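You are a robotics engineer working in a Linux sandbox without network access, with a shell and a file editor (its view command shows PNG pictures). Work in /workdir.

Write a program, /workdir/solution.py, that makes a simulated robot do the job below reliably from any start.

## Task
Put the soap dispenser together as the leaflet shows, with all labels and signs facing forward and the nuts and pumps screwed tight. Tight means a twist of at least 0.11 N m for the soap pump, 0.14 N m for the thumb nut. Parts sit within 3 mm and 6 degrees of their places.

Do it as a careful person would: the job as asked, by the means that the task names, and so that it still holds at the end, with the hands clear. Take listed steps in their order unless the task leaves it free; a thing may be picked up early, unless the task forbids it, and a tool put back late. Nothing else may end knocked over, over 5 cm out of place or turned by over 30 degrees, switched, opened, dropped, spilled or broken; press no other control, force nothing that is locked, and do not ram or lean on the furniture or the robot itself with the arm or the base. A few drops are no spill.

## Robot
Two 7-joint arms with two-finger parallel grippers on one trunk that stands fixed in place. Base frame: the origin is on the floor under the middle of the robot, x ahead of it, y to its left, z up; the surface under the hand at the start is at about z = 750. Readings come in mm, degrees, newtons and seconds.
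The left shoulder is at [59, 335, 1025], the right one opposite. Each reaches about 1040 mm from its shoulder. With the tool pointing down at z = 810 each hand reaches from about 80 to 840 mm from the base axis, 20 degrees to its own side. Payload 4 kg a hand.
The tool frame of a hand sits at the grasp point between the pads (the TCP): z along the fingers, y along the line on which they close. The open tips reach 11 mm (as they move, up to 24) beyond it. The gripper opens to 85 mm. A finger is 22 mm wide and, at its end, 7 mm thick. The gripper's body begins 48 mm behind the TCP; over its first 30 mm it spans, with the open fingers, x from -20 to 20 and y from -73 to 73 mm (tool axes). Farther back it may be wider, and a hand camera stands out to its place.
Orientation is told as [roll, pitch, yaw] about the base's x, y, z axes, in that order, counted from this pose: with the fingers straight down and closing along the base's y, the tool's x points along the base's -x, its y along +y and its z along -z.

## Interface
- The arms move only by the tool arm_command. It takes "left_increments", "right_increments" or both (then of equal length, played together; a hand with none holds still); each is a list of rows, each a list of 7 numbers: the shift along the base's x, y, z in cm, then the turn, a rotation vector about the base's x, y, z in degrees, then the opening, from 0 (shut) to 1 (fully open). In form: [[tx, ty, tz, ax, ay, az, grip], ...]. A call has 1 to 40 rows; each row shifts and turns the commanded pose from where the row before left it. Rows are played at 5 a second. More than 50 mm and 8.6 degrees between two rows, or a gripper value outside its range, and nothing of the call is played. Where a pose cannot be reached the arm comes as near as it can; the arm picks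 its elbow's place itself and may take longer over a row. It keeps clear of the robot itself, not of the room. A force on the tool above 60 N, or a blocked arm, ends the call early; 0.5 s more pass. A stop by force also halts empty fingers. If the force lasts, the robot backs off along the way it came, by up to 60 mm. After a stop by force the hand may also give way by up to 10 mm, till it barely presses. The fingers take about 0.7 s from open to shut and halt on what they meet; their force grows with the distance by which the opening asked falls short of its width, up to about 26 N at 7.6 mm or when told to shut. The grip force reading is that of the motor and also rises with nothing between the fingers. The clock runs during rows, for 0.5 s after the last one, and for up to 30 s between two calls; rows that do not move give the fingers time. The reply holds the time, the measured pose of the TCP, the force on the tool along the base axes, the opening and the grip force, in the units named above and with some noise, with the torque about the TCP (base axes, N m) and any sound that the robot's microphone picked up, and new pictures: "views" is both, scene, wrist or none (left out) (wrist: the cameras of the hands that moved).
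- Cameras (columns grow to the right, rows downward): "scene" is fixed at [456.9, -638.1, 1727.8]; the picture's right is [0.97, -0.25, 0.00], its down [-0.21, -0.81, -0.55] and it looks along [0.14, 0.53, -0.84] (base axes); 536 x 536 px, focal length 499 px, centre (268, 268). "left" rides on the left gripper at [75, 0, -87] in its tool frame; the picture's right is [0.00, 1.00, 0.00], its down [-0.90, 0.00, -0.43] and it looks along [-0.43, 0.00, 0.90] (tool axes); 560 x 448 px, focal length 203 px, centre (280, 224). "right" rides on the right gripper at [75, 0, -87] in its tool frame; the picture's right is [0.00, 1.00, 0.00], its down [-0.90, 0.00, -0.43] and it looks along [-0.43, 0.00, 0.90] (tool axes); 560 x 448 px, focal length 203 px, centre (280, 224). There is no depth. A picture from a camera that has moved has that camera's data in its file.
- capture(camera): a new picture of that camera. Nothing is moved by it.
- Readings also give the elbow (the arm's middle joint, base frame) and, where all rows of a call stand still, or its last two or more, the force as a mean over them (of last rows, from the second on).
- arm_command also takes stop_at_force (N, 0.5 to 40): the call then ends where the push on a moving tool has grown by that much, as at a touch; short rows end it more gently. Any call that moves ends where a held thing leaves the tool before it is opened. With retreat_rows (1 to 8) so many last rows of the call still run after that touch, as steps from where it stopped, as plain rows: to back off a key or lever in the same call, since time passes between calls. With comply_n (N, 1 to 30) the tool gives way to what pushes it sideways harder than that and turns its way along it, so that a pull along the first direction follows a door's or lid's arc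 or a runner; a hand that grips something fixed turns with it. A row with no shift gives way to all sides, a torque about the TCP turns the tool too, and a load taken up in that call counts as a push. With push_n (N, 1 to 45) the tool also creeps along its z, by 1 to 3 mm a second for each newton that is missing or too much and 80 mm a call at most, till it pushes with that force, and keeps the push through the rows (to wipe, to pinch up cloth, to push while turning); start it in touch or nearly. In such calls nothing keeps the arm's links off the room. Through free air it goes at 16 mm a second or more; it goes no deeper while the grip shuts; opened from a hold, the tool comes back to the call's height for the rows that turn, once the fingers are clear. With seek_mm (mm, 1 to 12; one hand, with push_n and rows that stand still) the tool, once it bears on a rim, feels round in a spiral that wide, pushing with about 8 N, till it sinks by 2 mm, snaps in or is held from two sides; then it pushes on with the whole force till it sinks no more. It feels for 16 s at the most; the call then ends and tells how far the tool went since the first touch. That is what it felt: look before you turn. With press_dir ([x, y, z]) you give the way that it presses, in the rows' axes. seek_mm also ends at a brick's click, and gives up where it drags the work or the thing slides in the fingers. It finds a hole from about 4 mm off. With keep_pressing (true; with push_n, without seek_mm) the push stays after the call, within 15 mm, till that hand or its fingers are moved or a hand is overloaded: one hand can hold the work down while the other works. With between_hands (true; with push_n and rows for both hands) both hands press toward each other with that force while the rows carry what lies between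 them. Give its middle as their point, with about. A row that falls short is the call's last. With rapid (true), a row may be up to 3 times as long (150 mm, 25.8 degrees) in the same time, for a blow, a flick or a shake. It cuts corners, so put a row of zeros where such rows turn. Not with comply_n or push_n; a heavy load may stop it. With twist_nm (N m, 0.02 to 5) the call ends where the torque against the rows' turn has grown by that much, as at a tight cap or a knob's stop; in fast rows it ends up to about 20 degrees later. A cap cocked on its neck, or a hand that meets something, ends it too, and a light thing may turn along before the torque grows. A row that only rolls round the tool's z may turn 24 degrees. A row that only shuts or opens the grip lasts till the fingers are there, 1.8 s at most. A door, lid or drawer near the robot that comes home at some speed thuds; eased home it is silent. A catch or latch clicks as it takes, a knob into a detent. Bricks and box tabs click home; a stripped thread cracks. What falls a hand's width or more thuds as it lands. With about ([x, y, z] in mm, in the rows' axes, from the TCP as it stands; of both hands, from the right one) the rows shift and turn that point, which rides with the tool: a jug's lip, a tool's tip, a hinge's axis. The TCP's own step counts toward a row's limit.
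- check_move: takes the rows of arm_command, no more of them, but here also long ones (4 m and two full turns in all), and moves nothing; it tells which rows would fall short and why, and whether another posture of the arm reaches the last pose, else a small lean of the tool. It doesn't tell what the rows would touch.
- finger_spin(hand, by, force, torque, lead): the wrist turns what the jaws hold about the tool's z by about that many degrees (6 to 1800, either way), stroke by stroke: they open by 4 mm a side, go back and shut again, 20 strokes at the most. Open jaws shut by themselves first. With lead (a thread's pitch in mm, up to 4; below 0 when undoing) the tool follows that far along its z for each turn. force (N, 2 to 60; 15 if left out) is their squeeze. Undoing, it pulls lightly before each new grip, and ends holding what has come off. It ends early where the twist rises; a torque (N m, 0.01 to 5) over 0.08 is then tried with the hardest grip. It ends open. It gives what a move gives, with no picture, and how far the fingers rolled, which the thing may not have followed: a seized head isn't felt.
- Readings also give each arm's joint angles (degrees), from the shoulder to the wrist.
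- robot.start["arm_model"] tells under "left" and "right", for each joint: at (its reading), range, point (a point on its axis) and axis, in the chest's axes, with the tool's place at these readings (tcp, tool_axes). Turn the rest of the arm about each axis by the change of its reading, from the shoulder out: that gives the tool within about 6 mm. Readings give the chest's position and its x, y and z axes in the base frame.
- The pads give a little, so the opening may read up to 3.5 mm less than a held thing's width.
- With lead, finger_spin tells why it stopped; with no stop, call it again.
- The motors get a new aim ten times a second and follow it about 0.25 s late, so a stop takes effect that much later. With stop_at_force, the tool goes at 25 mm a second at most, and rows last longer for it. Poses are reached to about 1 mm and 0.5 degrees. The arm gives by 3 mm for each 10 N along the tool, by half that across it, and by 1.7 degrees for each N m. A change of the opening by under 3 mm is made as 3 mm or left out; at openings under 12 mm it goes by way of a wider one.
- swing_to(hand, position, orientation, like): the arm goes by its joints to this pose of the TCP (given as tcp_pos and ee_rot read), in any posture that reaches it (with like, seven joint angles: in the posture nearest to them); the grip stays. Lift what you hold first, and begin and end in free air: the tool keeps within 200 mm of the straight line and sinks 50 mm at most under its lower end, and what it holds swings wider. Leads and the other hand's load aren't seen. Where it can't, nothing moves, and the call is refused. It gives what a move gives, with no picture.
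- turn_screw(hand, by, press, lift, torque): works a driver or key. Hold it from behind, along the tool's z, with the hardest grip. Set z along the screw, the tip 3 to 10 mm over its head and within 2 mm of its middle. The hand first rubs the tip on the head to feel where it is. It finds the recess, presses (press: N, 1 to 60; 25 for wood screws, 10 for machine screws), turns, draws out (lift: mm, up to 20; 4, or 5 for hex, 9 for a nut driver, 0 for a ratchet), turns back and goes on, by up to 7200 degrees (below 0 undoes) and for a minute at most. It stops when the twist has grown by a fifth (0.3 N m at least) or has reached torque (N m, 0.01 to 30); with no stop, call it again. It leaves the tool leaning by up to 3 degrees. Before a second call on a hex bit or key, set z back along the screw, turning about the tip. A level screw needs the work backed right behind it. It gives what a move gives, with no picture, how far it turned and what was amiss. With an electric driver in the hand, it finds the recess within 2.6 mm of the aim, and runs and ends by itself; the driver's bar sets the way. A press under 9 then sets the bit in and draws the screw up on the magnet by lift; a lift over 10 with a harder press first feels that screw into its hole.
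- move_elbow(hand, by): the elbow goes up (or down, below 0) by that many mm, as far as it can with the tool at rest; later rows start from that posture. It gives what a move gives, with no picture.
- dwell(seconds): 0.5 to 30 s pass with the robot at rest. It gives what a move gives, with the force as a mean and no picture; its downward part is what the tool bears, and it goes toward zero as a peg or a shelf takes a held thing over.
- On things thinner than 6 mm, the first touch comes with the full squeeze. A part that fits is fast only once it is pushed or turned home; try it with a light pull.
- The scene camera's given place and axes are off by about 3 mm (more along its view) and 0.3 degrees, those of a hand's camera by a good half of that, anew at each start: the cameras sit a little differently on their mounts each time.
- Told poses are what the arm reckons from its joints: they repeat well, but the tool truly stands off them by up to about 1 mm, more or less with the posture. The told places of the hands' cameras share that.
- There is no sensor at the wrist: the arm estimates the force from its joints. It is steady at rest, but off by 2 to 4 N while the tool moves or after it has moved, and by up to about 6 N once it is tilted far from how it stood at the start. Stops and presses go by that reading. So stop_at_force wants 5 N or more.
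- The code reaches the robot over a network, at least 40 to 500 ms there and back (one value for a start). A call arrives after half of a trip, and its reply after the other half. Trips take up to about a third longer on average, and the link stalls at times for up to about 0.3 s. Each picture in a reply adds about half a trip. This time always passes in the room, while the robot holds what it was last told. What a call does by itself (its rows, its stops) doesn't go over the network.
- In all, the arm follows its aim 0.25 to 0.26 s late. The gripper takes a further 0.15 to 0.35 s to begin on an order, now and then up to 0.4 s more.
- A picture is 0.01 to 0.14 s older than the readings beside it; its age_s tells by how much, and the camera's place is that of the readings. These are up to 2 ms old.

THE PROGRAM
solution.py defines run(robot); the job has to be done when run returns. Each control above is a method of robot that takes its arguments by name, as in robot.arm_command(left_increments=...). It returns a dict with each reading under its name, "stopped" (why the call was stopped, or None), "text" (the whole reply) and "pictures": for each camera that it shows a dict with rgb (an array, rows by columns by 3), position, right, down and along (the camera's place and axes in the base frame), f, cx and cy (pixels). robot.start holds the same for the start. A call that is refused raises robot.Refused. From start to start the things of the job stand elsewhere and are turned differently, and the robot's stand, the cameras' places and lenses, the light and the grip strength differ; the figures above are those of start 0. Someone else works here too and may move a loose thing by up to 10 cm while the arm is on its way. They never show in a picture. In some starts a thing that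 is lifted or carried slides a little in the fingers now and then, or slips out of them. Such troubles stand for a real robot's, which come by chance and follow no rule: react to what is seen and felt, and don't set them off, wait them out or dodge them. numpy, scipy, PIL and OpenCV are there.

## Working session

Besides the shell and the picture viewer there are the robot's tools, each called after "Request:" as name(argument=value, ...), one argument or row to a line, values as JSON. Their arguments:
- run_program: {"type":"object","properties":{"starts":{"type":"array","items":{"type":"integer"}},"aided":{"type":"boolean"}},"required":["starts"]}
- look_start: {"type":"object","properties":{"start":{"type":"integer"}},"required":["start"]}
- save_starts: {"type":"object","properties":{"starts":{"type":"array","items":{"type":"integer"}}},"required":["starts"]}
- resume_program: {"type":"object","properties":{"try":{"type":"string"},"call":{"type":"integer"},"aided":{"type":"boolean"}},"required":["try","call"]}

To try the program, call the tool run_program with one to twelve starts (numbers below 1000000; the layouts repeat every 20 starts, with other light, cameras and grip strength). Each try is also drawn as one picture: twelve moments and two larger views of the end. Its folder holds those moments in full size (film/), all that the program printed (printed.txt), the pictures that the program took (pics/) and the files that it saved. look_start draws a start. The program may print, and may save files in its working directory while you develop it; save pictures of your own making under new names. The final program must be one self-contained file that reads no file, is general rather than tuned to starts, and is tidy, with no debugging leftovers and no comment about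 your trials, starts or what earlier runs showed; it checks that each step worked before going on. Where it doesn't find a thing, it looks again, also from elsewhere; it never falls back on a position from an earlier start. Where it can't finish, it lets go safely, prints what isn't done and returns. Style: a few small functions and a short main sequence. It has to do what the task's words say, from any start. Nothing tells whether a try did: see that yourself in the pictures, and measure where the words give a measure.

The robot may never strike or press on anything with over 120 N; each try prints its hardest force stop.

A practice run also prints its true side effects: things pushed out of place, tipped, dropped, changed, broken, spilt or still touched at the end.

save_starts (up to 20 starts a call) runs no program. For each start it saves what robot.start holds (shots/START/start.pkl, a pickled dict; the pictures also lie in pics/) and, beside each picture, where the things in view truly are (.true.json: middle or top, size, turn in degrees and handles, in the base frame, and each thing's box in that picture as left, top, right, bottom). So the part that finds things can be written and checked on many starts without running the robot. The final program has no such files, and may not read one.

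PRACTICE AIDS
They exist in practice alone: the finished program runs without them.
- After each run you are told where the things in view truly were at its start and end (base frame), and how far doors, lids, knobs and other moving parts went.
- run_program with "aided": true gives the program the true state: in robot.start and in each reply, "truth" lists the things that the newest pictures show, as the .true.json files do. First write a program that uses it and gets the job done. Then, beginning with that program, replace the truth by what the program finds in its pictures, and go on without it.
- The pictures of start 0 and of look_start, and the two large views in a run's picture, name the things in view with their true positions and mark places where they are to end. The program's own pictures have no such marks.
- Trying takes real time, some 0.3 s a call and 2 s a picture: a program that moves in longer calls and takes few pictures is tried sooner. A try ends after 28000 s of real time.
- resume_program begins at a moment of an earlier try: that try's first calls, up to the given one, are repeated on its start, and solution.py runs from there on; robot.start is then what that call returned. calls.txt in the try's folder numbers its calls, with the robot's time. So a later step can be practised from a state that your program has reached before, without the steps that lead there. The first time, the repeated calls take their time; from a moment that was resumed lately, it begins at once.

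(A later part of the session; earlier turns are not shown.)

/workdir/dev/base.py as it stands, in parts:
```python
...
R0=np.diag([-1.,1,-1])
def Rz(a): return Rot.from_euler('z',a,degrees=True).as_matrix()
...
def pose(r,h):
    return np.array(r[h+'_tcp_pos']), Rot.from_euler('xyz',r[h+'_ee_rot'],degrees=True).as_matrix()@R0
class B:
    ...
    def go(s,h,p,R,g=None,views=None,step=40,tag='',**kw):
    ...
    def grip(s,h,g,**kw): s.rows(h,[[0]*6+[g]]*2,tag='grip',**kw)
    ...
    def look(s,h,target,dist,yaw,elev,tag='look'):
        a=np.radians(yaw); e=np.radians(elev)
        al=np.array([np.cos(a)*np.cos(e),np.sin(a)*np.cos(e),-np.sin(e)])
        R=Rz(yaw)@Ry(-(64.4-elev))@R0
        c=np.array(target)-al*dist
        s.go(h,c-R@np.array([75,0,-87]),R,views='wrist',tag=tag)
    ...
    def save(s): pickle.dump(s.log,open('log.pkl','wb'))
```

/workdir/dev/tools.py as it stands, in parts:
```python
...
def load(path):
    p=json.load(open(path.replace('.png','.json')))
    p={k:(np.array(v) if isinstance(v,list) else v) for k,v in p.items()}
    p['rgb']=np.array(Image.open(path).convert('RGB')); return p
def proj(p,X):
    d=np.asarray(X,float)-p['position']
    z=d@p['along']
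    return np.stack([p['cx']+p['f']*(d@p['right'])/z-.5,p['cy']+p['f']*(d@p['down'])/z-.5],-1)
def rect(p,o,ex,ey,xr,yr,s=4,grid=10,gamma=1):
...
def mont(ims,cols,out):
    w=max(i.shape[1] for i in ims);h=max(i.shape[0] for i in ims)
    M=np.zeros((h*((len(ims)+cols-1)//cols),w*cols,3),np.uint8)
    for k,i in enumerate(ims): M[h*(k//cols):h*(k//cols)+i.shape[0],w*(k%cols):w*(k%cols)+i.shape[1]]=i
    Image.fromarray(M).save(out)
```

View /workdir/tmp/a.png

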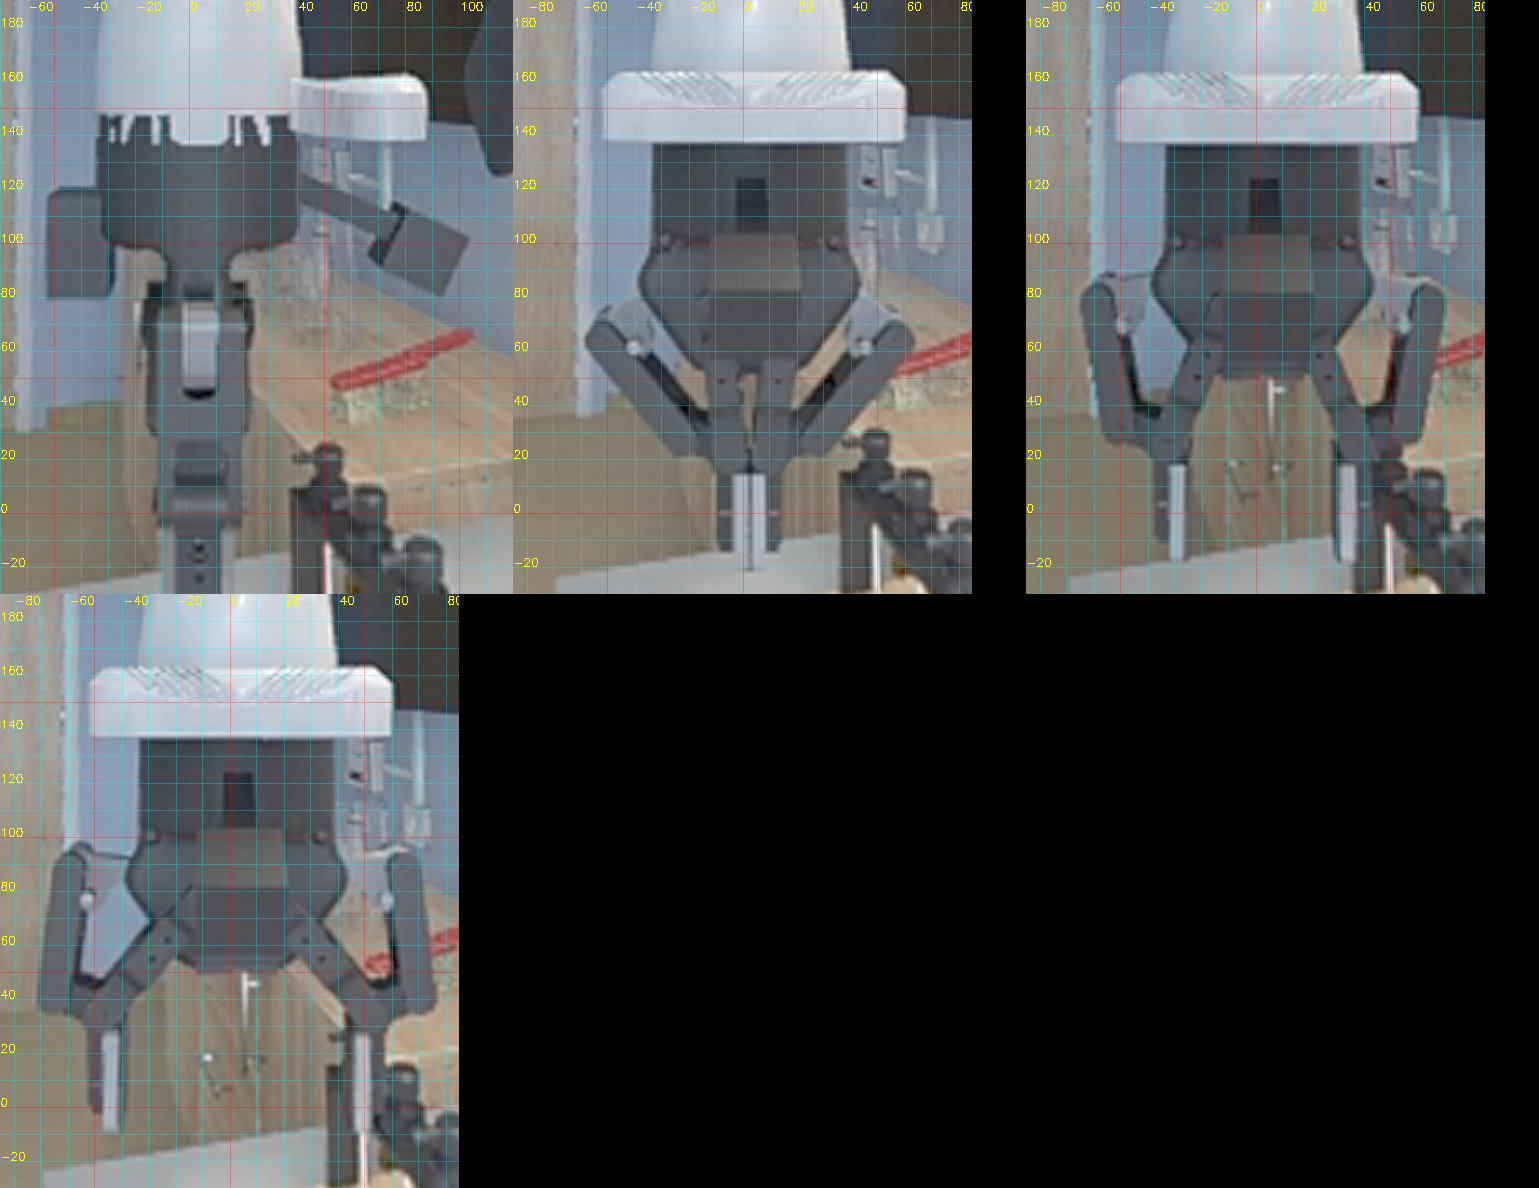

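```bash
cd /workdir; cat > tmp/m.py <<'E'
import sys; sys.path.insert(0,'dev')
from tools import *
P='runs/003_start0/pics/'
R=Rz(-131)
ims=[]
for n,z in(('010',758),('010',778),('012',758),('012',778)):
    ims.append(rect(load(P+n+'_right.png'),[540,-50,z],R[:,0],R[:,1],(-155,10),(-60,60),4.6))
R=Rz(-90)
ims.append(rect(load(P+'013_right.png'),[720,-95,778],R[:,0],R[:,1],(-155,10),(-45,45),4.6))
R=Rz(-131)
ims.append(rect(load(P+'013_right.png'),np.array([540,-50,750])+R[:,1]*15,R[:,0],[0,0,1],(-155,10),(30,150),4.6))
mont(ims,2,'tmp/a.png')
E
python3 tmp/m.py
```

```text
(no output)
```

View /workdir/tmp/a.png

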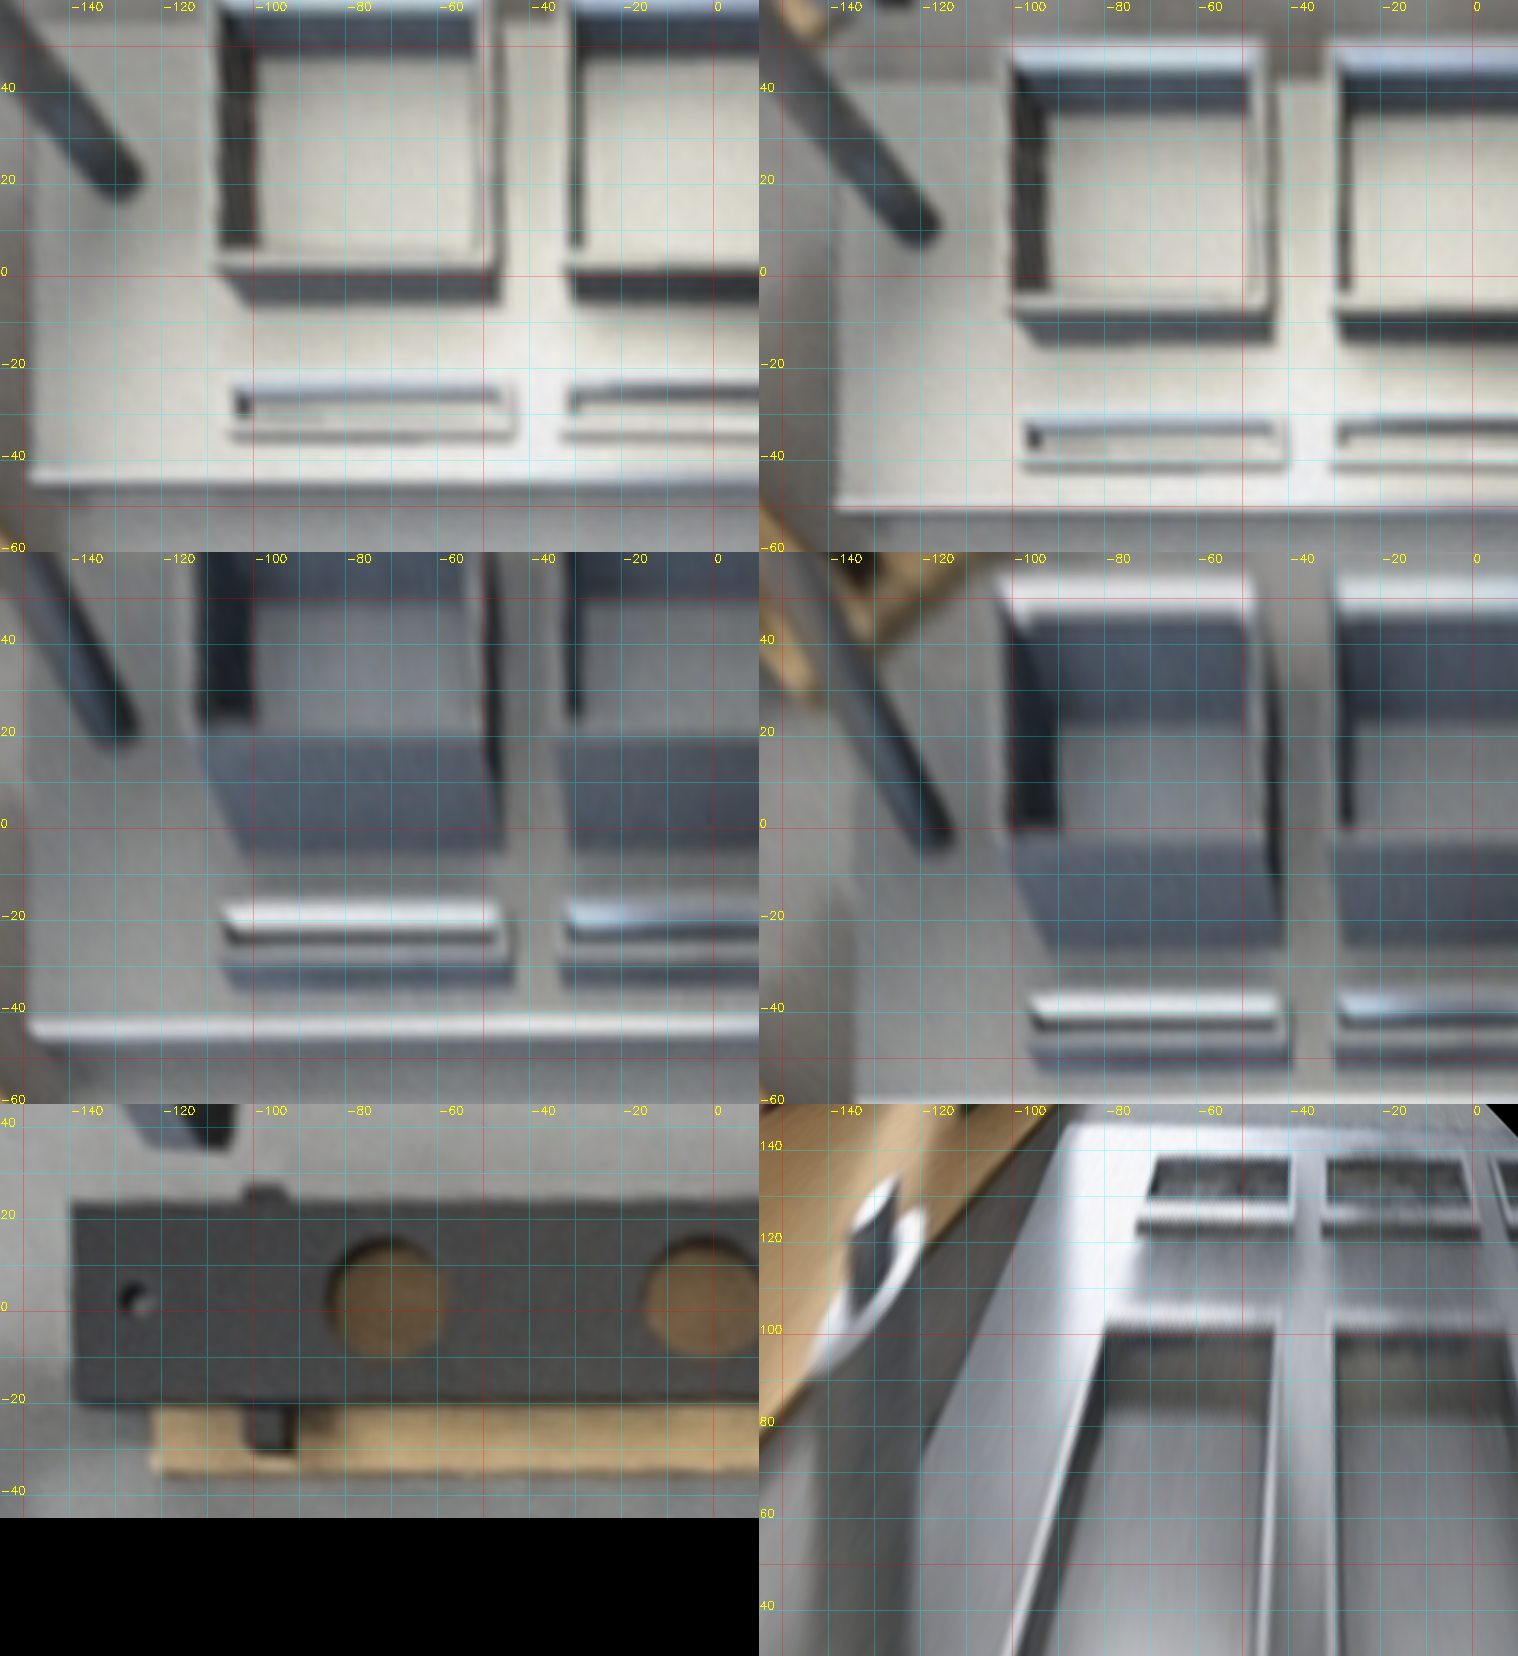

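```bash
cd /workdir; cat dev/base.py - > solution.py <<'E'
def run(robot):
    b=B(robot)
    S=np.array([540,-50,750.]); RS=Rz(-131)
    st=lambda x,y,z: S+RS@np.array([x,y,z])
    b.go('left',[450,330,1100],R0)
    for g in (0.3,0.65,1):
        b.grip('left',g,views='wrist')
    b.look('right',st(0,0,20),260,-41,70,'stand')
    b.look('right',st(0,0,20),165,-41,72,'stand')
    b.look('right',st(0,0,20),180,-41,45,'stand')
    b.look('right',st(0,0,20),290,-41,45,'stand')
    b.look('right',st(125,18,120),170,-41,35,'post')
    b.look('right',st(125,18,120),170,-41,60,'post')
    b.look('right',st(0,0,20),300,-90,64,'stand')
    b.look('right',st(0,0,20),300,-131,64,'stand')
    b.look('right',st(0,0,20),280,-180,70,'stand')
    b.look('right',st(0,0,20),260,-221,70,'stand')
    b.look('right',st(0,0,20),170,-221,70,'stand')
    b.look('right',st(0,0,20),330,-150,70,'stand')
    b.look('right',[575,-324,765],300,-80,64,'nut')
    b.look('right',[640,-389,890],200,0,64,'pumps')
    b.look('right',[640,-389,890],170,0,45,'pumps')
    b.look('right',[640,-389,890],170,0,20,'pumps')
    b.look('right',[640,-389,890],260,0,50,'pumps')
    b.look('right',[640,-420,890],200,-60,55,'pumps')
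    b.look('right',[640,-389,890],220,-90,70,'pumps')
    b.look('right',[700,-515,761],290,-60,64,'nut')
    b.look('right',[700,-515,761],290,-5,75,'nut')
    b.look('right',[720,-95,775],300,0,60,'plate')
    b.look('right',[720,-95,775],190,0,55,'plate')
    b.look('right',[720,-95,775],300,0,55,'plate')
    b.go('right',[450,-350,1100],R0)
    b.look('left',[530,220,770],160,0,45,'signs')
    b.look('left',[530,220,770],300,0,64,'signs')
    b.look('left',[630,220,830],230,0,35,'bottles')
    b.look('left',[630,220,850],230,0,64,'bottles')
    b.look('left',[630,220,850],230,-50,55,'bottles')
    b.look('left',[630,220,850],250,-80,45,'bottles')
    b.look('left',[630,220,850],250,0,64,'bottles')
    b.look('left',st(0,0,20),300,-41,64,'stand')
    b.look('left',st(0,0,20),300,-70,50,'stand')
    b.save()
E
```

```text
(no output)
```

Request:
run_program(
  starts=[0],
)

```text
start 0: the program ran to its end; ended at 81 s after 38 calls; force stops 0; side effects: none; picture: runs/005_start0/film.png
truly, at the start (base frame, mm): dispenser stand middle [540.0, -50.0, 817.0], turned -131.0 degrees; shampoo refill middle [605.0, 151.0, 825.0], turned -177.0 degrees; shampoo sign middle [530.0, 220.0, 772.0], turned -90.0 degrees; conditioner refill middle [645.0, 298.0, 825.0], turned -95.0 degrees; conditioner sign middle [530.0, 148.0, 772.0], turned -90.0 degrees; body wash refill middle [665.0, 220.0, 825.0], turned -87.0 degrees; body wash sign middle [530.0, 292.0, 772.0], turned -90.0 degrees; lock plate middle [720.0, -95.0, 774.0], turned -90.0 degrees; soap pump middle [640.0, -319.0, 842.0], turned -90.0 degrees; soap pump middle [640.0, -389.0, 842.0], turned -90.0 degrees; soap pump middle [639.0, -459.0, 842.0], turned -90.0 degrees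; thumb nut middle [700.0, -515.0, 761.0], turned 26.0 degrees; thumb nut middle [575.0, -324.0, 765.0], turned 157.0 degrees; refill board middle [605.0, 220.0, 758.0], turned -90.0 degrees; pump board middle [608.0, -389.0, 809.0], turned -90.0 degrees
truly, at the end (base frame, mm): dispenser stand middle [540.0, -50.0, 817.0], turned -131.0 degrees; shampoo refill middle [605.0, 151.0, 825.0], turned -177.0 degrees; shampoo sign middle [530.0, 220.0, 772.0], turned -90.0 degrees; conditioner refill middle [645.0, 298.0, 825.0], turned -95.0 degrees; conditioner sign middle [530.0, 148.0, 772.0], turned -90.0 degrees; body wash refill middle [665.0, 220.0, 825.0], turned -87.0 degrees; lock plate middle [720.0, -95.0, 774.0], turned -90.0 degrees; soap pump middle [640.0, -319.0, 842.0], turned -90.0 degrees; soap pump middle [640.0, -389.0, 842.0], turned -90.0 degrees; soap pump middle [639.0, -459.0, 842.0], turned -90.0 degrees; thumb nut middle [700.0, -515.0, 761.0], turned 26.0 degrees; thumb nut middle [575.0, -324.0, 765.0], turned 157.0 degrees; refill board middle [605.0, 220.0, 758.0], turned -90.0 degrees; plate rest middle [720.0, -95.0, 760.0], turned -90.0 degrees; pump board middle [608.0, -389.0, 809.0], turned -90.0 degrees
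 85.2 0.0 q7 163.9 
pumps t 38.5 right [619.5, -388.2, 954.0] [-0.3, -19.8, -0.1] F [-0.9, 1.2, 1.4] T [-0.17, -0.06, -0.1] gap 85.2 0.0 q7 146.1 
pumps t 40.9 right [594.8, -389.5, 938.1] [0.0, -43.9, 0.1] F [-1.5, 2.6, 2.6] T [-0.08, 0.0, -0.44] gap 85.2 0.1 q7 76.4 
pumps t 44.5 right [566.5, -388.7, 1023.4] [0.0, -14.6, 0.2] F [-1.0, 1.0, 1.5] T [-0.14, -0.04, -0.12] gap 85.2 0.0 q7 139.9 
pumps t 47.2 right [627.3, -396.7, 980.0] [0.0, -9.4, -60.2] F [-0.5, 1.5, 2.6] T [-0.22, -0.05, -0.08] gap 85.2 0.1 q7 89.4 
pumps t 49.0 right [640.6, -379.8, 1003.1] [-0.1, 5.4, -90.2] F [-0.7, 0.7, 1.0] T [-0.09, -0.03, -0.09] gap 85.2 0.1 q7 70.2 
nut t 50.9 right [673.8, -471.1, 935.0] [0.1, -0.3, -59.6] F [-1.3, 1.2, 1.0] T [-0.3, -0.17, -0.02] gap 85.2 0.1 q7 107.8 
nut t 53.2 right [680.2, -508.0, 940.7] [-0.4, 9.4, -12.1] F [0.5, 1.5, 2.8] T [-0.37, 0.0, 0.0] gap 85.2 0.1 q7 175.6 
plate t 56.5 right [651.6, -94.5, 954.6] [-0.3, -4.5, 0.1] F [-0.9, 2.0, 2.1] T [-0.32, -0.05, -0.14] gap 85.2 0.0 q7 128.8 
plate t 58.0 right [699.9, -95.6, 856.9] [0.0, -9.2, -0.2] F [-1.0, 1.9, 1.7] T [-0.26, -0.08, -0.11] gap 85.2 0.0 q7 127.3 
plate t 59.5 right [635.4, -94.7, 947.7] [0.1, -9.6, -0.1] F [-1.6, 2.0, 1.9] T [-0.34, -0.2, -0.21] gap 85.2 0.0 q7 120.2 
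 t 62.1 right [450.5, -351.0, 1099.5] [0.0, 0.1, 0.1] F [-0.9, 2.9, 0.9] T [-0.46, -0.13, -0.1] gap 85.2 0.1 q7 137.3 
signs t 64.5 left [516.8, 220.1, 825.7] [-0.2, -19.3, 0.3] F [0.2, 1.6, 0.8] T [-0.23, 0.09, 0.0] gap 85.2 0.1 q7 123.8 
signs t 66.2 left [473.9, 220.3, 953.7] [0.2, -0.8, -0.3] F [-0.7, 0.5, 0.1] T [0.01, -0.02, 0.02] gap 85.2 0.1 q7 150.7 
bottles t 68.1 left [549.8, 219.4, 923.1] [-0.2, -29.1, 0.1] F [0.1, 1.6, 1.1] T [-0.1, 0.14, -0.1] gap 85.2 0.0 q7 125.3 
bottles t 70.0 left [604.2, 219.8, 969.9] [0.3, -0.4, -0.2] F [-0.5, -0.7, 0.4] T [-0.01, 0.1, -0.09] gap 85.2 0.0 q7 154.3 
bottles t 72.8 left [602.6, 254.3, 965.3] [-0.2, -9.3, -49.8] F [-0.8, 1.7, 1.3] T [-0.12, -0.06, -0.11] gap 85.2 0.1 q7 175.4 
bottles t 73.8 left [602.8, 256.3, 965.4] [-0.4, -10.2, -51.8] F [0.1, 1.2, 0.8] T [-0.23, 0.11, -0.1] gap 85.2 0.2 q7 175.4 
bottles t 76.3 left [596.8, 220.8, 988.9] [0.0, -0.3, 0.2] F [0.8, -0.1, 1.3] T [0.01, 0.23, 0.04] gap 85.2 0.0 q7 128.9 
stand t 78.6 left [497.2, -13.1, 952.4] [0.1, -0.5, -41.0] F [-0.8, 1.6, 2.2] T [-0.28, 0.1, -0.13] gap 85.2 0.1 q7 141.9 
stand t 80.4 left [506.7, 42.3, 935.0] [0.1, -14.3, -70.1] F [-0.9, 0.1, 1.7] T [0.03, -0.1, -0.03] gap 85.2 0.0 q7 167.2
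```

```bash
cd /workdir; cat > tmp/m.py <<'E'
import sys; sys.path.insert(0,'dev')
from tools import *
L=pickle.load(open('runs/005_start0/log.pkl','rb'))
print([(i,t) for i,(t,r) in enumerate(L)])
def crop(i,X,w,h,s,g=.7):
    p=list(L[i][1]['pictures'].values())[0]; u,v=proj(p,X)
    im=cv2.getRectSubPix(p['rgb'],(w,h),(float(u),float(v)))
    im=cv2.resize(im,None,fx=s,fy=s,interpolation=cv2.INTER_CUBIC)[::-1,::-1]
    return (255*(im/255.)**g).astype(np.uint8).copy()
S=np.array([540,-50,750.]); RS=Rz(-131)
st=lambda x,y,z: S+RS@np.array([x,y,z])
ims=[crop(5,st(30,0,20),160,110,5,1),crop(6,st(30,0,20),160,110,5,1),crop(14,st(30,0,20),160,110,5,1),crop(8,st(125,18,120),80,55,10,1),crop(19,[640,-370,880],160,110,5,.5),crop(21,[640,-390,880],160,110,5,.5)]
mont(ims,2,'tmp/a.png')
E
python3 tmp/m.py
```

```text
[(0, ''), (1, 'grip'), (2, 'grip'), (3, 'grip'), (4, 'stand'), (5, 'stand'), (6, 'stand'), (7, 'stand'), (8, 'post'), (9, 'post'), (10, 'stand'), (11, 'stand'), (12, 'stand'), (13, 'stand'), (14, 'stand'), (15, 'stand'), (16, 'nut'), (17, 'pumps'), (18, 'pumps'), (19, 'pumps'), (20, 'pumps'), (21, 'pumps'), (22, 'pumps'), (23, 'nut'), (24, 'nut'), (25, 'plate'), (26, 'plate'), (27, 'plate'), (28, ''), (29, 'signs'), (30, 'signs'), (31, 'bottles'), (32, 'bottles'), (33, 'bottles'), (34, 'bottles'), (35, 'bottles'), (36, 'stand'), (37, 'stand')]
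```

View /workdir/tmp/a.png

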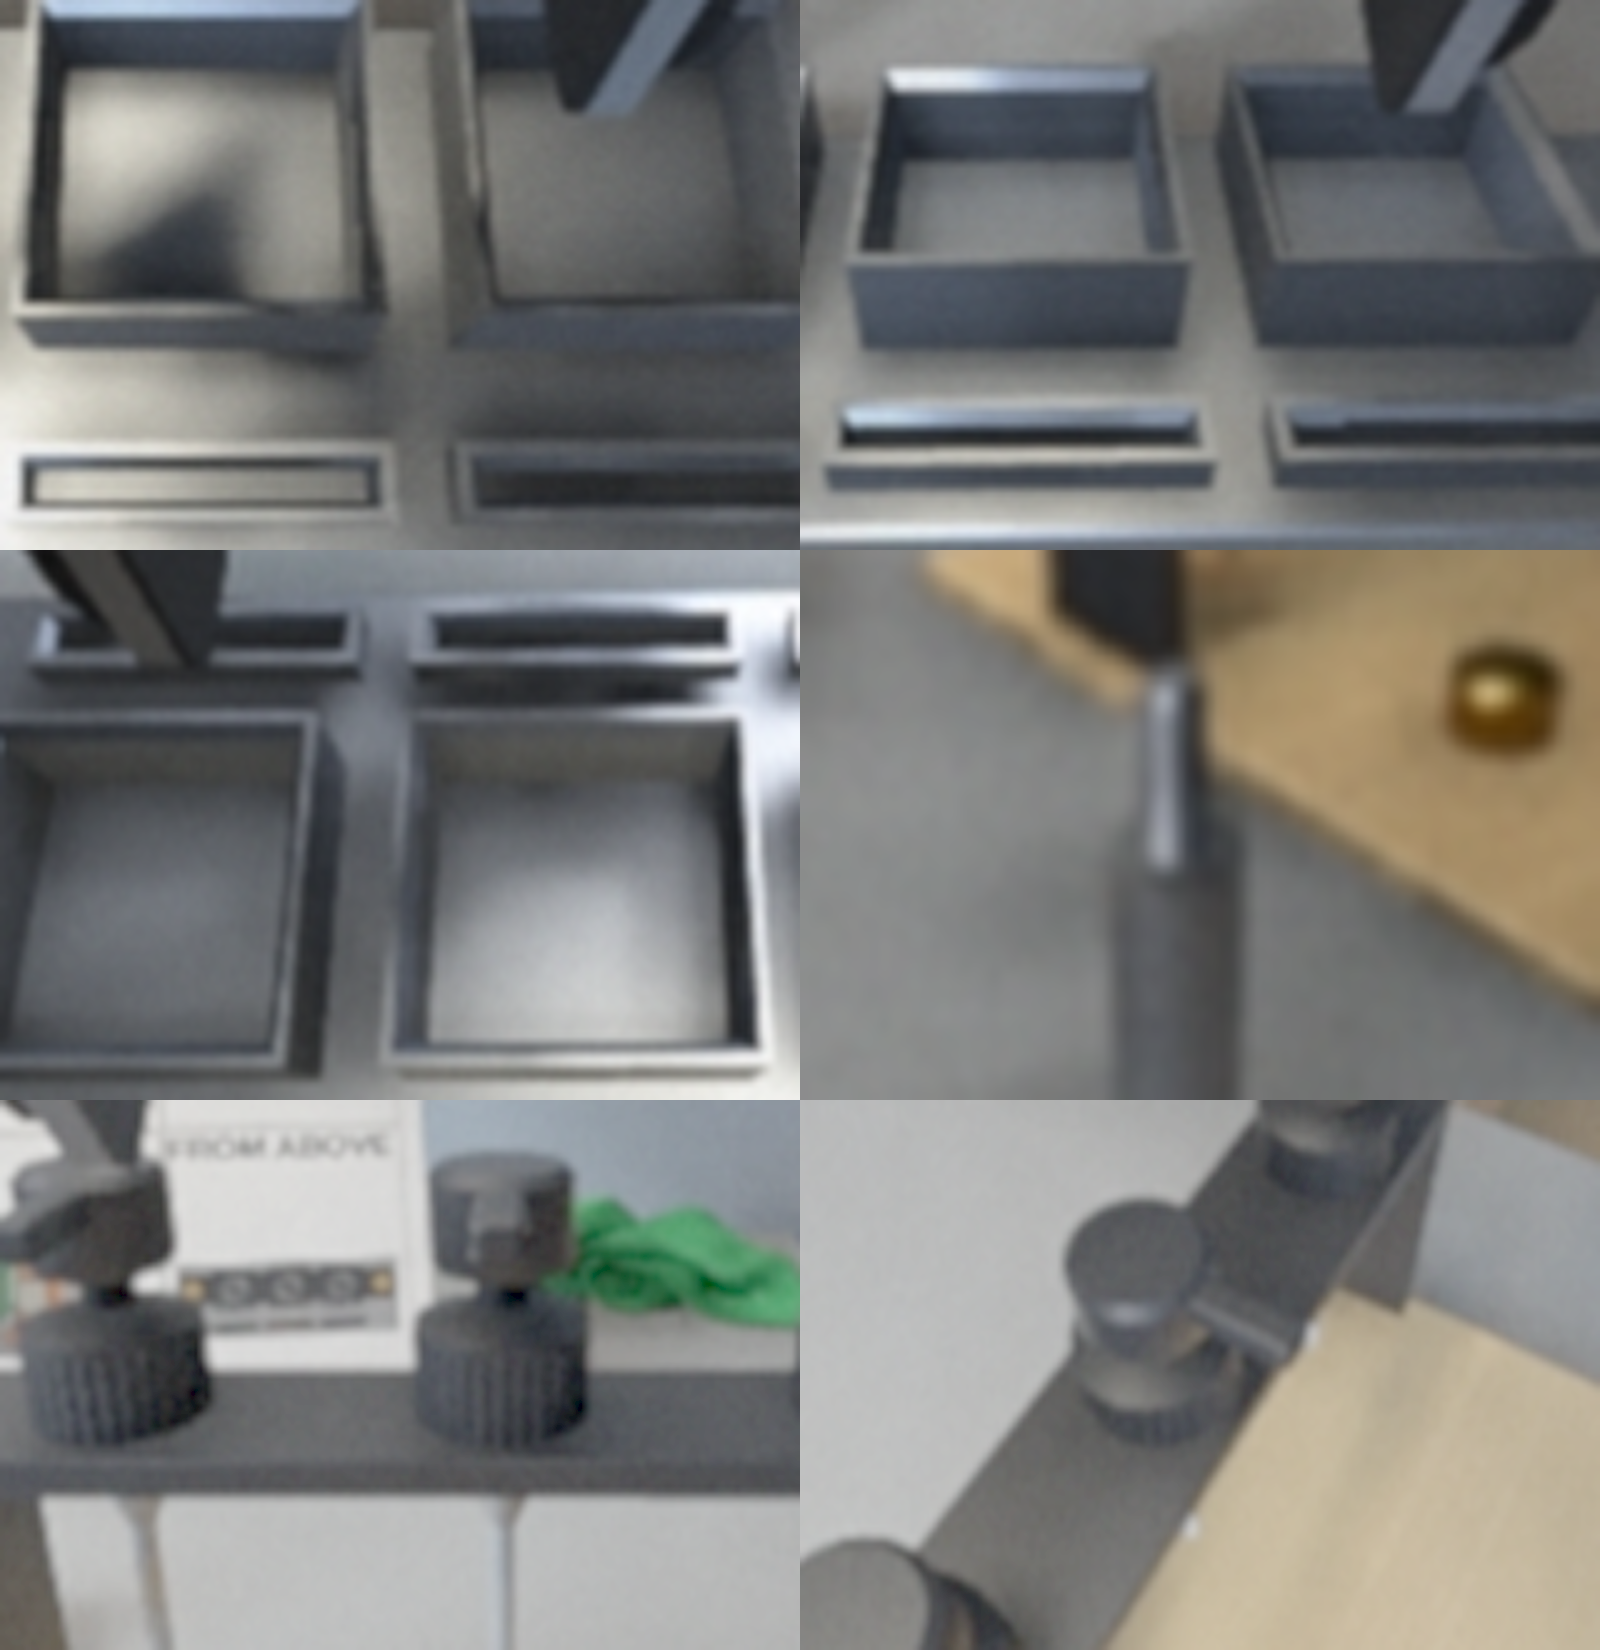

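```bash
cd /workdir; cat > dev/fit0.py <<'E'
import numpy as np, cv2
from scipy.spatial.transform import Rotation
from tools import *
def frame(t=(0,0,0),R=None):
    T=np.eye(4); T[:3,3]=t
    if R is not None: T[:3,:3]=R
    return T
def apply(T,X): return np.asarray(X,float)@T[:3,:3].T+T[:3,3]
inv=np.linalg.inv
def twist(x): return frame(x[:3],Rotation.from_rotvec(x[3:6],degrees=True).as_matrix())
def unit(v): return v/np.maximum(np.linalg.norm(v,axis=-1,keepdims=True),1e-9)
class Shape:
    def __init__(s): s.boxes=[]; s.cyls=[]; s.e=[]
    def line(s,a,b,r=0,out=(0,0,0),side=0,step=2.5):
        a=np.array(a,float);b=np.array(b,float);n=max(1,int(np.linalg.norm(b-a)/step+.37))
        for k in range(n): s.e.append([*(a+(b-a)*(k+.5)/n),*unit(b-a),r,*out,side])
    def rect(s,x,y,z,hx,hy):
        for k in(-1,1):
            s.line((x-hx+1,y+k*hy,z),(x+hx-1,y+k*hy,z)); s.line((x+k*hx,y-hy+1,z),(x+k*hx,y+hy-1,z))
    def ring(s,x,y,z,r):
        n=max(10,int(r*2.5+.37))
        for a in np.arange(n)*2*np.pi/n: s.e.append([x+r*np.cos(a),y+r*np.sin(a),z,-np.sin(a),np.cos(a),0,0,0,0,0,0])
    def box(s,c,h,r=0,edges=True):
        c=np.array(c,float);h=np.array(h,float); s.boxes.append([*c,*(h-.3*r)])
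        if edges:
            for i in range(3):
                for u in(-1,1):
                    for v in(-1,1):
                        o=np.roll([0,u,v],i); d=np.eye(3)[i]*(h[i]-r-.5); m=c+o*(h-r)
                        s.line(m-d,m+d,r,o/2**.5 if r else (0,0,0))
    def cyl(s,x,y,z0,z1,r,rims=(1,1),sides=True):
        s.cyls.append([x,y,(z0+z1)/2,r,(z1-z0)/2])
        if sides:
            for k in(-1,1): s.line((x,y,z0+.5),(x,y,z1-.5),r,side=k)
        for z,k in zip((z0,z1),rims):
            if k: s.ring(x,y,z,r)
    def done(s):
        s.e=np.array(s.e).reshape(-1,11); s.boxes=np.array(s.boxes).reshape(-1,6); s.cyls=np.array(s.cyls).reshape(-1,5); return s
    def outline(s,eye):
        e=s.e; p,t,r,out,side=e[:,:3],e[:,3:6],e[:,6],e[:,7:10],e[:,10]
        n=unit(np.cross(t,p-eye)); d=(n*out).sum(1)
        n*=np.where(side!=0,side,np.sign(d))[:,None]
        ok=(r==0)|(side!=0)|(abs(d)>.69)
        return p+n*r[:,None],t,ok
    def blocks(s,eye,X,shrink=.3):
        d=X-eye; d=np.where(abs(d)<1e-6,1e-6,d); hit=np.zeros(len(X),bool)
        if len(s.boxes):
            m=(s.boxes[None,:,:3]-eye)/d[:,None]; h=(s.boxes[None,:,3:]-shrink)/abs(d)[:,None]
            a,b=(m-h).max(2),(m+h).min(2); hit|=((a<b)&(a<1)&(b>0)).any(1)
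        if len(s.cyls):
            c=s.cyls; o=c[:,:2]-eye[:2]; dd=(d[:,:2]**2).sum(1)[:,None]; m=d[:,:2]@o.T/dd
            w=m*m-((o*o).sum(1)-(c[:,3]-shrink)**2)/dd; h=np.sqrt(np.maximum(w,0))
            mz=(c[:,2]-eye[2])/d[:,2:]; hz=(c[:,4]-shrink)/abs(d[:,2:])
            a,b=np.maximum(m-h,mz-hz),np.minimum(m+h,mz+hz); hit|=((a<b)&(a<1)&(b>0)).any(1)
        return hit
def tip(gap): return np.sqrt(57.5**2-(gap/2-5.7)**2)-33
def hand(gap,P=None):
    P=P or dict(pw=11,pt=6.5,pl=37.5,pz=0,pg=0)
    s=Shape(); t=tip(gap)+P['pz']; g=gap/2+P['pg']
    for k in(-1,1):
        s.box((0,k*(g+P['pt']/2),t-P['pl']/2),(P['pw'],P['pt']/2,P['pl']/2))
        s.box((0,k*(g+10.5),t-26),(9,4,20),edges=False)
        s.box((0,k*(g+17),t-54),(15,15,14),edges=False)
        s.box((0,k*(g/2+33),t-72),(21,g/4+22,24),edges=False)
    s.box((0,0,-80),(22,45,32),edges=False)
    return s.done()
class View:
    def __init__(s,r,cam):
        p=r['pictures'][cam]; s.cam=cam; s.rgb=p['rgb']; s.f=p['f']; s.c=np.array([p['cx'],p['cy']])-.5
        s.T=frame(p['position'],Rotation.from_matrix(np.array([p['right'],p['down'],p['along']]).T).as_matrix())
        s.img=cv2.GaussianBlur(np.sqrt(s.rgb.astype(np.float32)/255),(0,0),.6)
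        if cam!='scene':
            t,R=pose(r,cam); s.tool=frame(t,R); s.gap=r[cam+'_finger_gap']
    def px(s,Xc): return s.c+s.f*Xc[...,:2]/Xc[...,2:]
def match(v,uv,n,reach):
    o=np.arange(-reach-1,reach+1.01,.5); t=n[:,::-1]*[1,-1]
    prof=0
    for k in(-1,0,1):
        q=(uv[:,None]+k*t[:,None]+o[None,:,None]*n[:,None]).astype(np.float32)
        prof=prof+cv2.remap(v.img,q[...,0],q[...,1],cv2.INTER_CUBIC)/3
    g=np.linalg.norm(prof[:,2:]-prof[:,:-2],axis=2); o=o[1:-1]
    pk=(g[:,1:-1]>=g[:,2:])&(g[:,1:-1]>=g[:,:-2])
    sc=pk*np.minimum(g[:,1:-1],.1)*np.exp(-.5*(o[1:-1]/(reach*.6))**2); j=sc.argmax(1)+1; i=np.arange(len(uv))
    a,b,c=g[i,j-1],g[i,j],g[i,j+1]
    off=o[j]+.25*(a-c)/np.minimum(a-2*b+c,-1e-6)
    return np.clip(off,-reach,reach),np.clip((b-.012)/.04,0,1)*(sc.max(1)>0)
def calib(views,build,x0,sig,iters=(4,3,3,2,2,1.5,1.5,1.5),verbose=True):
    """build(P,view)-> (camera pose, [(shape,T,use)])"""
    keys=list(x0); x=np.array([x0[k] for k in keys],float); xp=x.copy(); S=np.array([sig.get(k,2.) for k in keys])
    for reach in iters:
        obs=[]
        P=dict(zip(keys,x))
        for v in views:
            C,bodies=build(P,v)
            for bi,(sh,T,use) in enumerate(bodies):
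                if not use: continue
                X,t,ok=sh.outline(apply(inv(T),C[:3,3])); W=apply(T,X); M=inv(C)@T; Xc=apply(M,X)
                uv=v.px(Xc); ok&=(Xc[:,2]>20)&(uv>8).all(1)&(uv<np.array(v.rgb.shape[1::-1])-8).all(1)
                for s2,T2,_ in bodies: ok&=~s2.blocks(apply(inv(T2),C[:3,3]),apply(inv(T2),W),.3 if s2 is sh else -1.5)
                if not ok.any(): continue
                tt=unit(v.px(apply(M,X+t*.1))-uv)[ok]; n=tt[:,::-1]*[1,-1]
                off,w=match(v,uv[ok],n,reach); obs.append((v,bi,ok,uv[ok]+off[:,None]*n,n,w,off))
        def res(x):
            P=dict(zip(keys,x)); out=[]; last=None
            for v,bi,ok,q,n,w,_ in obs:
                if v is not last: C,bodies=build(P,v); last=v
                sh,T,_=bodies[bi]; X=sh.outline(apply(inv(T),C[:3,3]))[0]
                if len(X)!=len(ok): out.append(-_o[id(ok)]); continue
                out.append(((v.px(apply(inv(C)@T,X[ok]))-q)*n).sum(1))
            return np.concatenate(out)
        _o={id(o[2]):o[6] for o in obs}
        r=res(x); J=np.array([(res(x+np.eye(len(x))[i]*1e-3)-r)/1e-3 for i in range(len(x))]).T
        w0=np.concatenate([o[5] for o in obs]); dx=np.zeros(len(x))
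        for _ in range(6):
            w=w0/(1+((r+J@dx)/(reach*.25))**2)/1.5**2
            H=J.T@(J*w[:,None])+np.diag(1/S**2); dx=-np.linalg.solve(H,J.T@(w*r)+(x-xp)/S**2)
        x=x+dx
    if verbose:
        sd=np.sqrt(np.diag(inv(H))); print(' '.join(f'{k}={a:.2f}({b:.2f})' for k,a,b in zip(keys,x,sd)),'| med res',np.median(abs(r[w0>.5])).round(3),len(r))
    return dict(zip(keys,x)),obs
def draw(v,obs,s=4,pad=12,g=.8):
    O=[o for o in obs if o[0] is v]; uv=np.concatenate([o[3]-o[6][:,None]*o[4] for o in O])
    lo=np.maximum(uv.min(0).astype(int)-pad,0); hi=uv.max(0).astype(int)+pad
    im=cv2.resize(v.rgb[lo[1]:hi[1],lo[0]:hi[0]],None,fx=s,fy=s,interpolation=cv2.INTER_CUBIC); im=(255*(im/255.)**g).astype(np.uint8)
    for p in uv: cv2.circle(im,tuple(((p-lo+.5)*s*16).astype(int)),16,(255,0,0),-1,cv2.LINE_AA,4)
    return im
def mount(P,h): return twist([P[h+k] for k in('tx','ty','tz','rx','ry','rz')])
def mount0(h,x0,sig):
    for k in('tx','ty','tz'): x0[h+k]=0; sig[h+k]=1.5
    for k in('rx','ry','rz'): x0[h+k]=0; sig[h+k]=.2
E
cat > tmp/c1.py <<'E'
import sys; sys.path.insert(0,'dev')
from fit0 import *
import functools
L=pickle.load(open('runs/005_start0/log.pkl','rb'))
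V=lambda i: View(L[i][1],list(L[i][1]['pictures'])[0])
@functools.lru_cache(8)
def stand(items):
    P=dict(items); s=Shape()
    s.box((0,0,P['b']/2),(P['hx'],P['hy'],P['b']/2),1.5)
    for k in(-1,0,1):
        x=k*P['pitch']
        for y,ox,oy,h,ix,iy in((P['py'],P['po'],P['po'],P['ph'],P['pi'],P['pi']),(P['sy'],P['sox'],P['soy'],P['sh'],P['six'],P['siy'])):
            s.rect(x,y,P['b'],ox,oy); s.rect(x,y,h,ox,oy); s.rect(x,y,P['b'],ix,iy)
            s.rect(x,y,h-(P['pc'] if y>0 else P['sc']),ix,iy)
            for u in(-1,1):
                s.box((x+u*(ox+ix)/2,y,h/2-.5),((ox-ix)/2,oy,h/2-.5),edges=False); s.box((x,y+u*(oy+iy)/2,h/2-.5),(ox,(oy-iy)/2,h/2-.5),edges=False)
    for k in(-1,1):
        s.cyl(k*P['qx'],P['qy'],P['b'],P['qh'],P['qr']); s.cyl(k*P['qx'],P['qy'],P['qh'],P['th'],P['tr'],(0,1))
    return s.done()
D=dict(b=10,hx=145,hy=50,pitch=70,py=18,po=27.5,ph=32,pi=24.7,sy=-32,sox=30,soy=6,sh=17,six=26.7,siy=2.7,pc=4,sc=3,qx=125,qy=18,qh=120,qr=6,th=135,tr=3)
x0=dict(x=540,y=-50,z=750,a=-131,pw=11,pt=6.5,pl=37.5,pz=0,pg=0,**D); sig=dict(z=.01,pz=.5,pg=.5)
mount0('right',x0,sig); mount0('left',x0,sig)
def build(P,v):
    return v.T@mount(P,v.cam),[(stand(tuple((k,P[k]) for k in D)),frame([P['x'],P['y'],P['z']],Rz(P['a'])),v.st),(hand(v.gap,P),v.tool,True)]
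vs=[]
for i in [4,5,6,7,8,9,10,11,12,13,14,15,36,37,1,2]:
    v=V(i); v.st=i>3; vs.append(v)
P,obs=calib(vs,build,x0,sig)
pickle.dump(P,open('tmp/P0.pkl','wb'))
mont([draw(vs[i],obs,4) for i in(2,4,10)],1,'tmp/a.png')
E
time python3 tmp/c1.py
```

```text
x=540.78(0.05) y=-49.28(0.05) z=750.00(0.01) a=-130.98(0.03) pw=11.73(0.11) pt=6.06(0.10) pl=37.20(0.26) pz=0.37(0.27) pg=0.27(0.07) b=10.65(0.16) hx=144.23(0.12) hy=48.98(0.07) pitch=69.92(0.07) py=15.80(0.08) po=28.16(0.05) ph=31.39(0.17) pi=24.88(0.06) sy=-35.65(0.08) sox=28.72(0.16) soy=4.42(0.06) sh=14.64(0.20) six=27.98(0.27) siy=2.45(0.05) pc=2.88(0.19) sc=-2.19(0.21) qx=125.13(0.09) qy=15.59(0.08) qh=116.40(0.37) qr=5.76(0.04) th=133.52(0.41) tr=2.71(0.13) righttx=-1.25(0.08) rightty=-1.30(0.11) righttz=-1.54(0.15) rightrx=0.30(0.02) rightry=-0.06(0.02) rightrz=0.21(0.03) lefttx=-1.67(0.13) leftty=-0.28(0.28) lefttz=2.16(0.28) leftrx=0.08(0.05) leftry=-0.10(0.03) leftrz=0.14(0.06) | med res 0.424 22161
real	0m23.954s
user	0m24.697s
sys	0m0.240s
```

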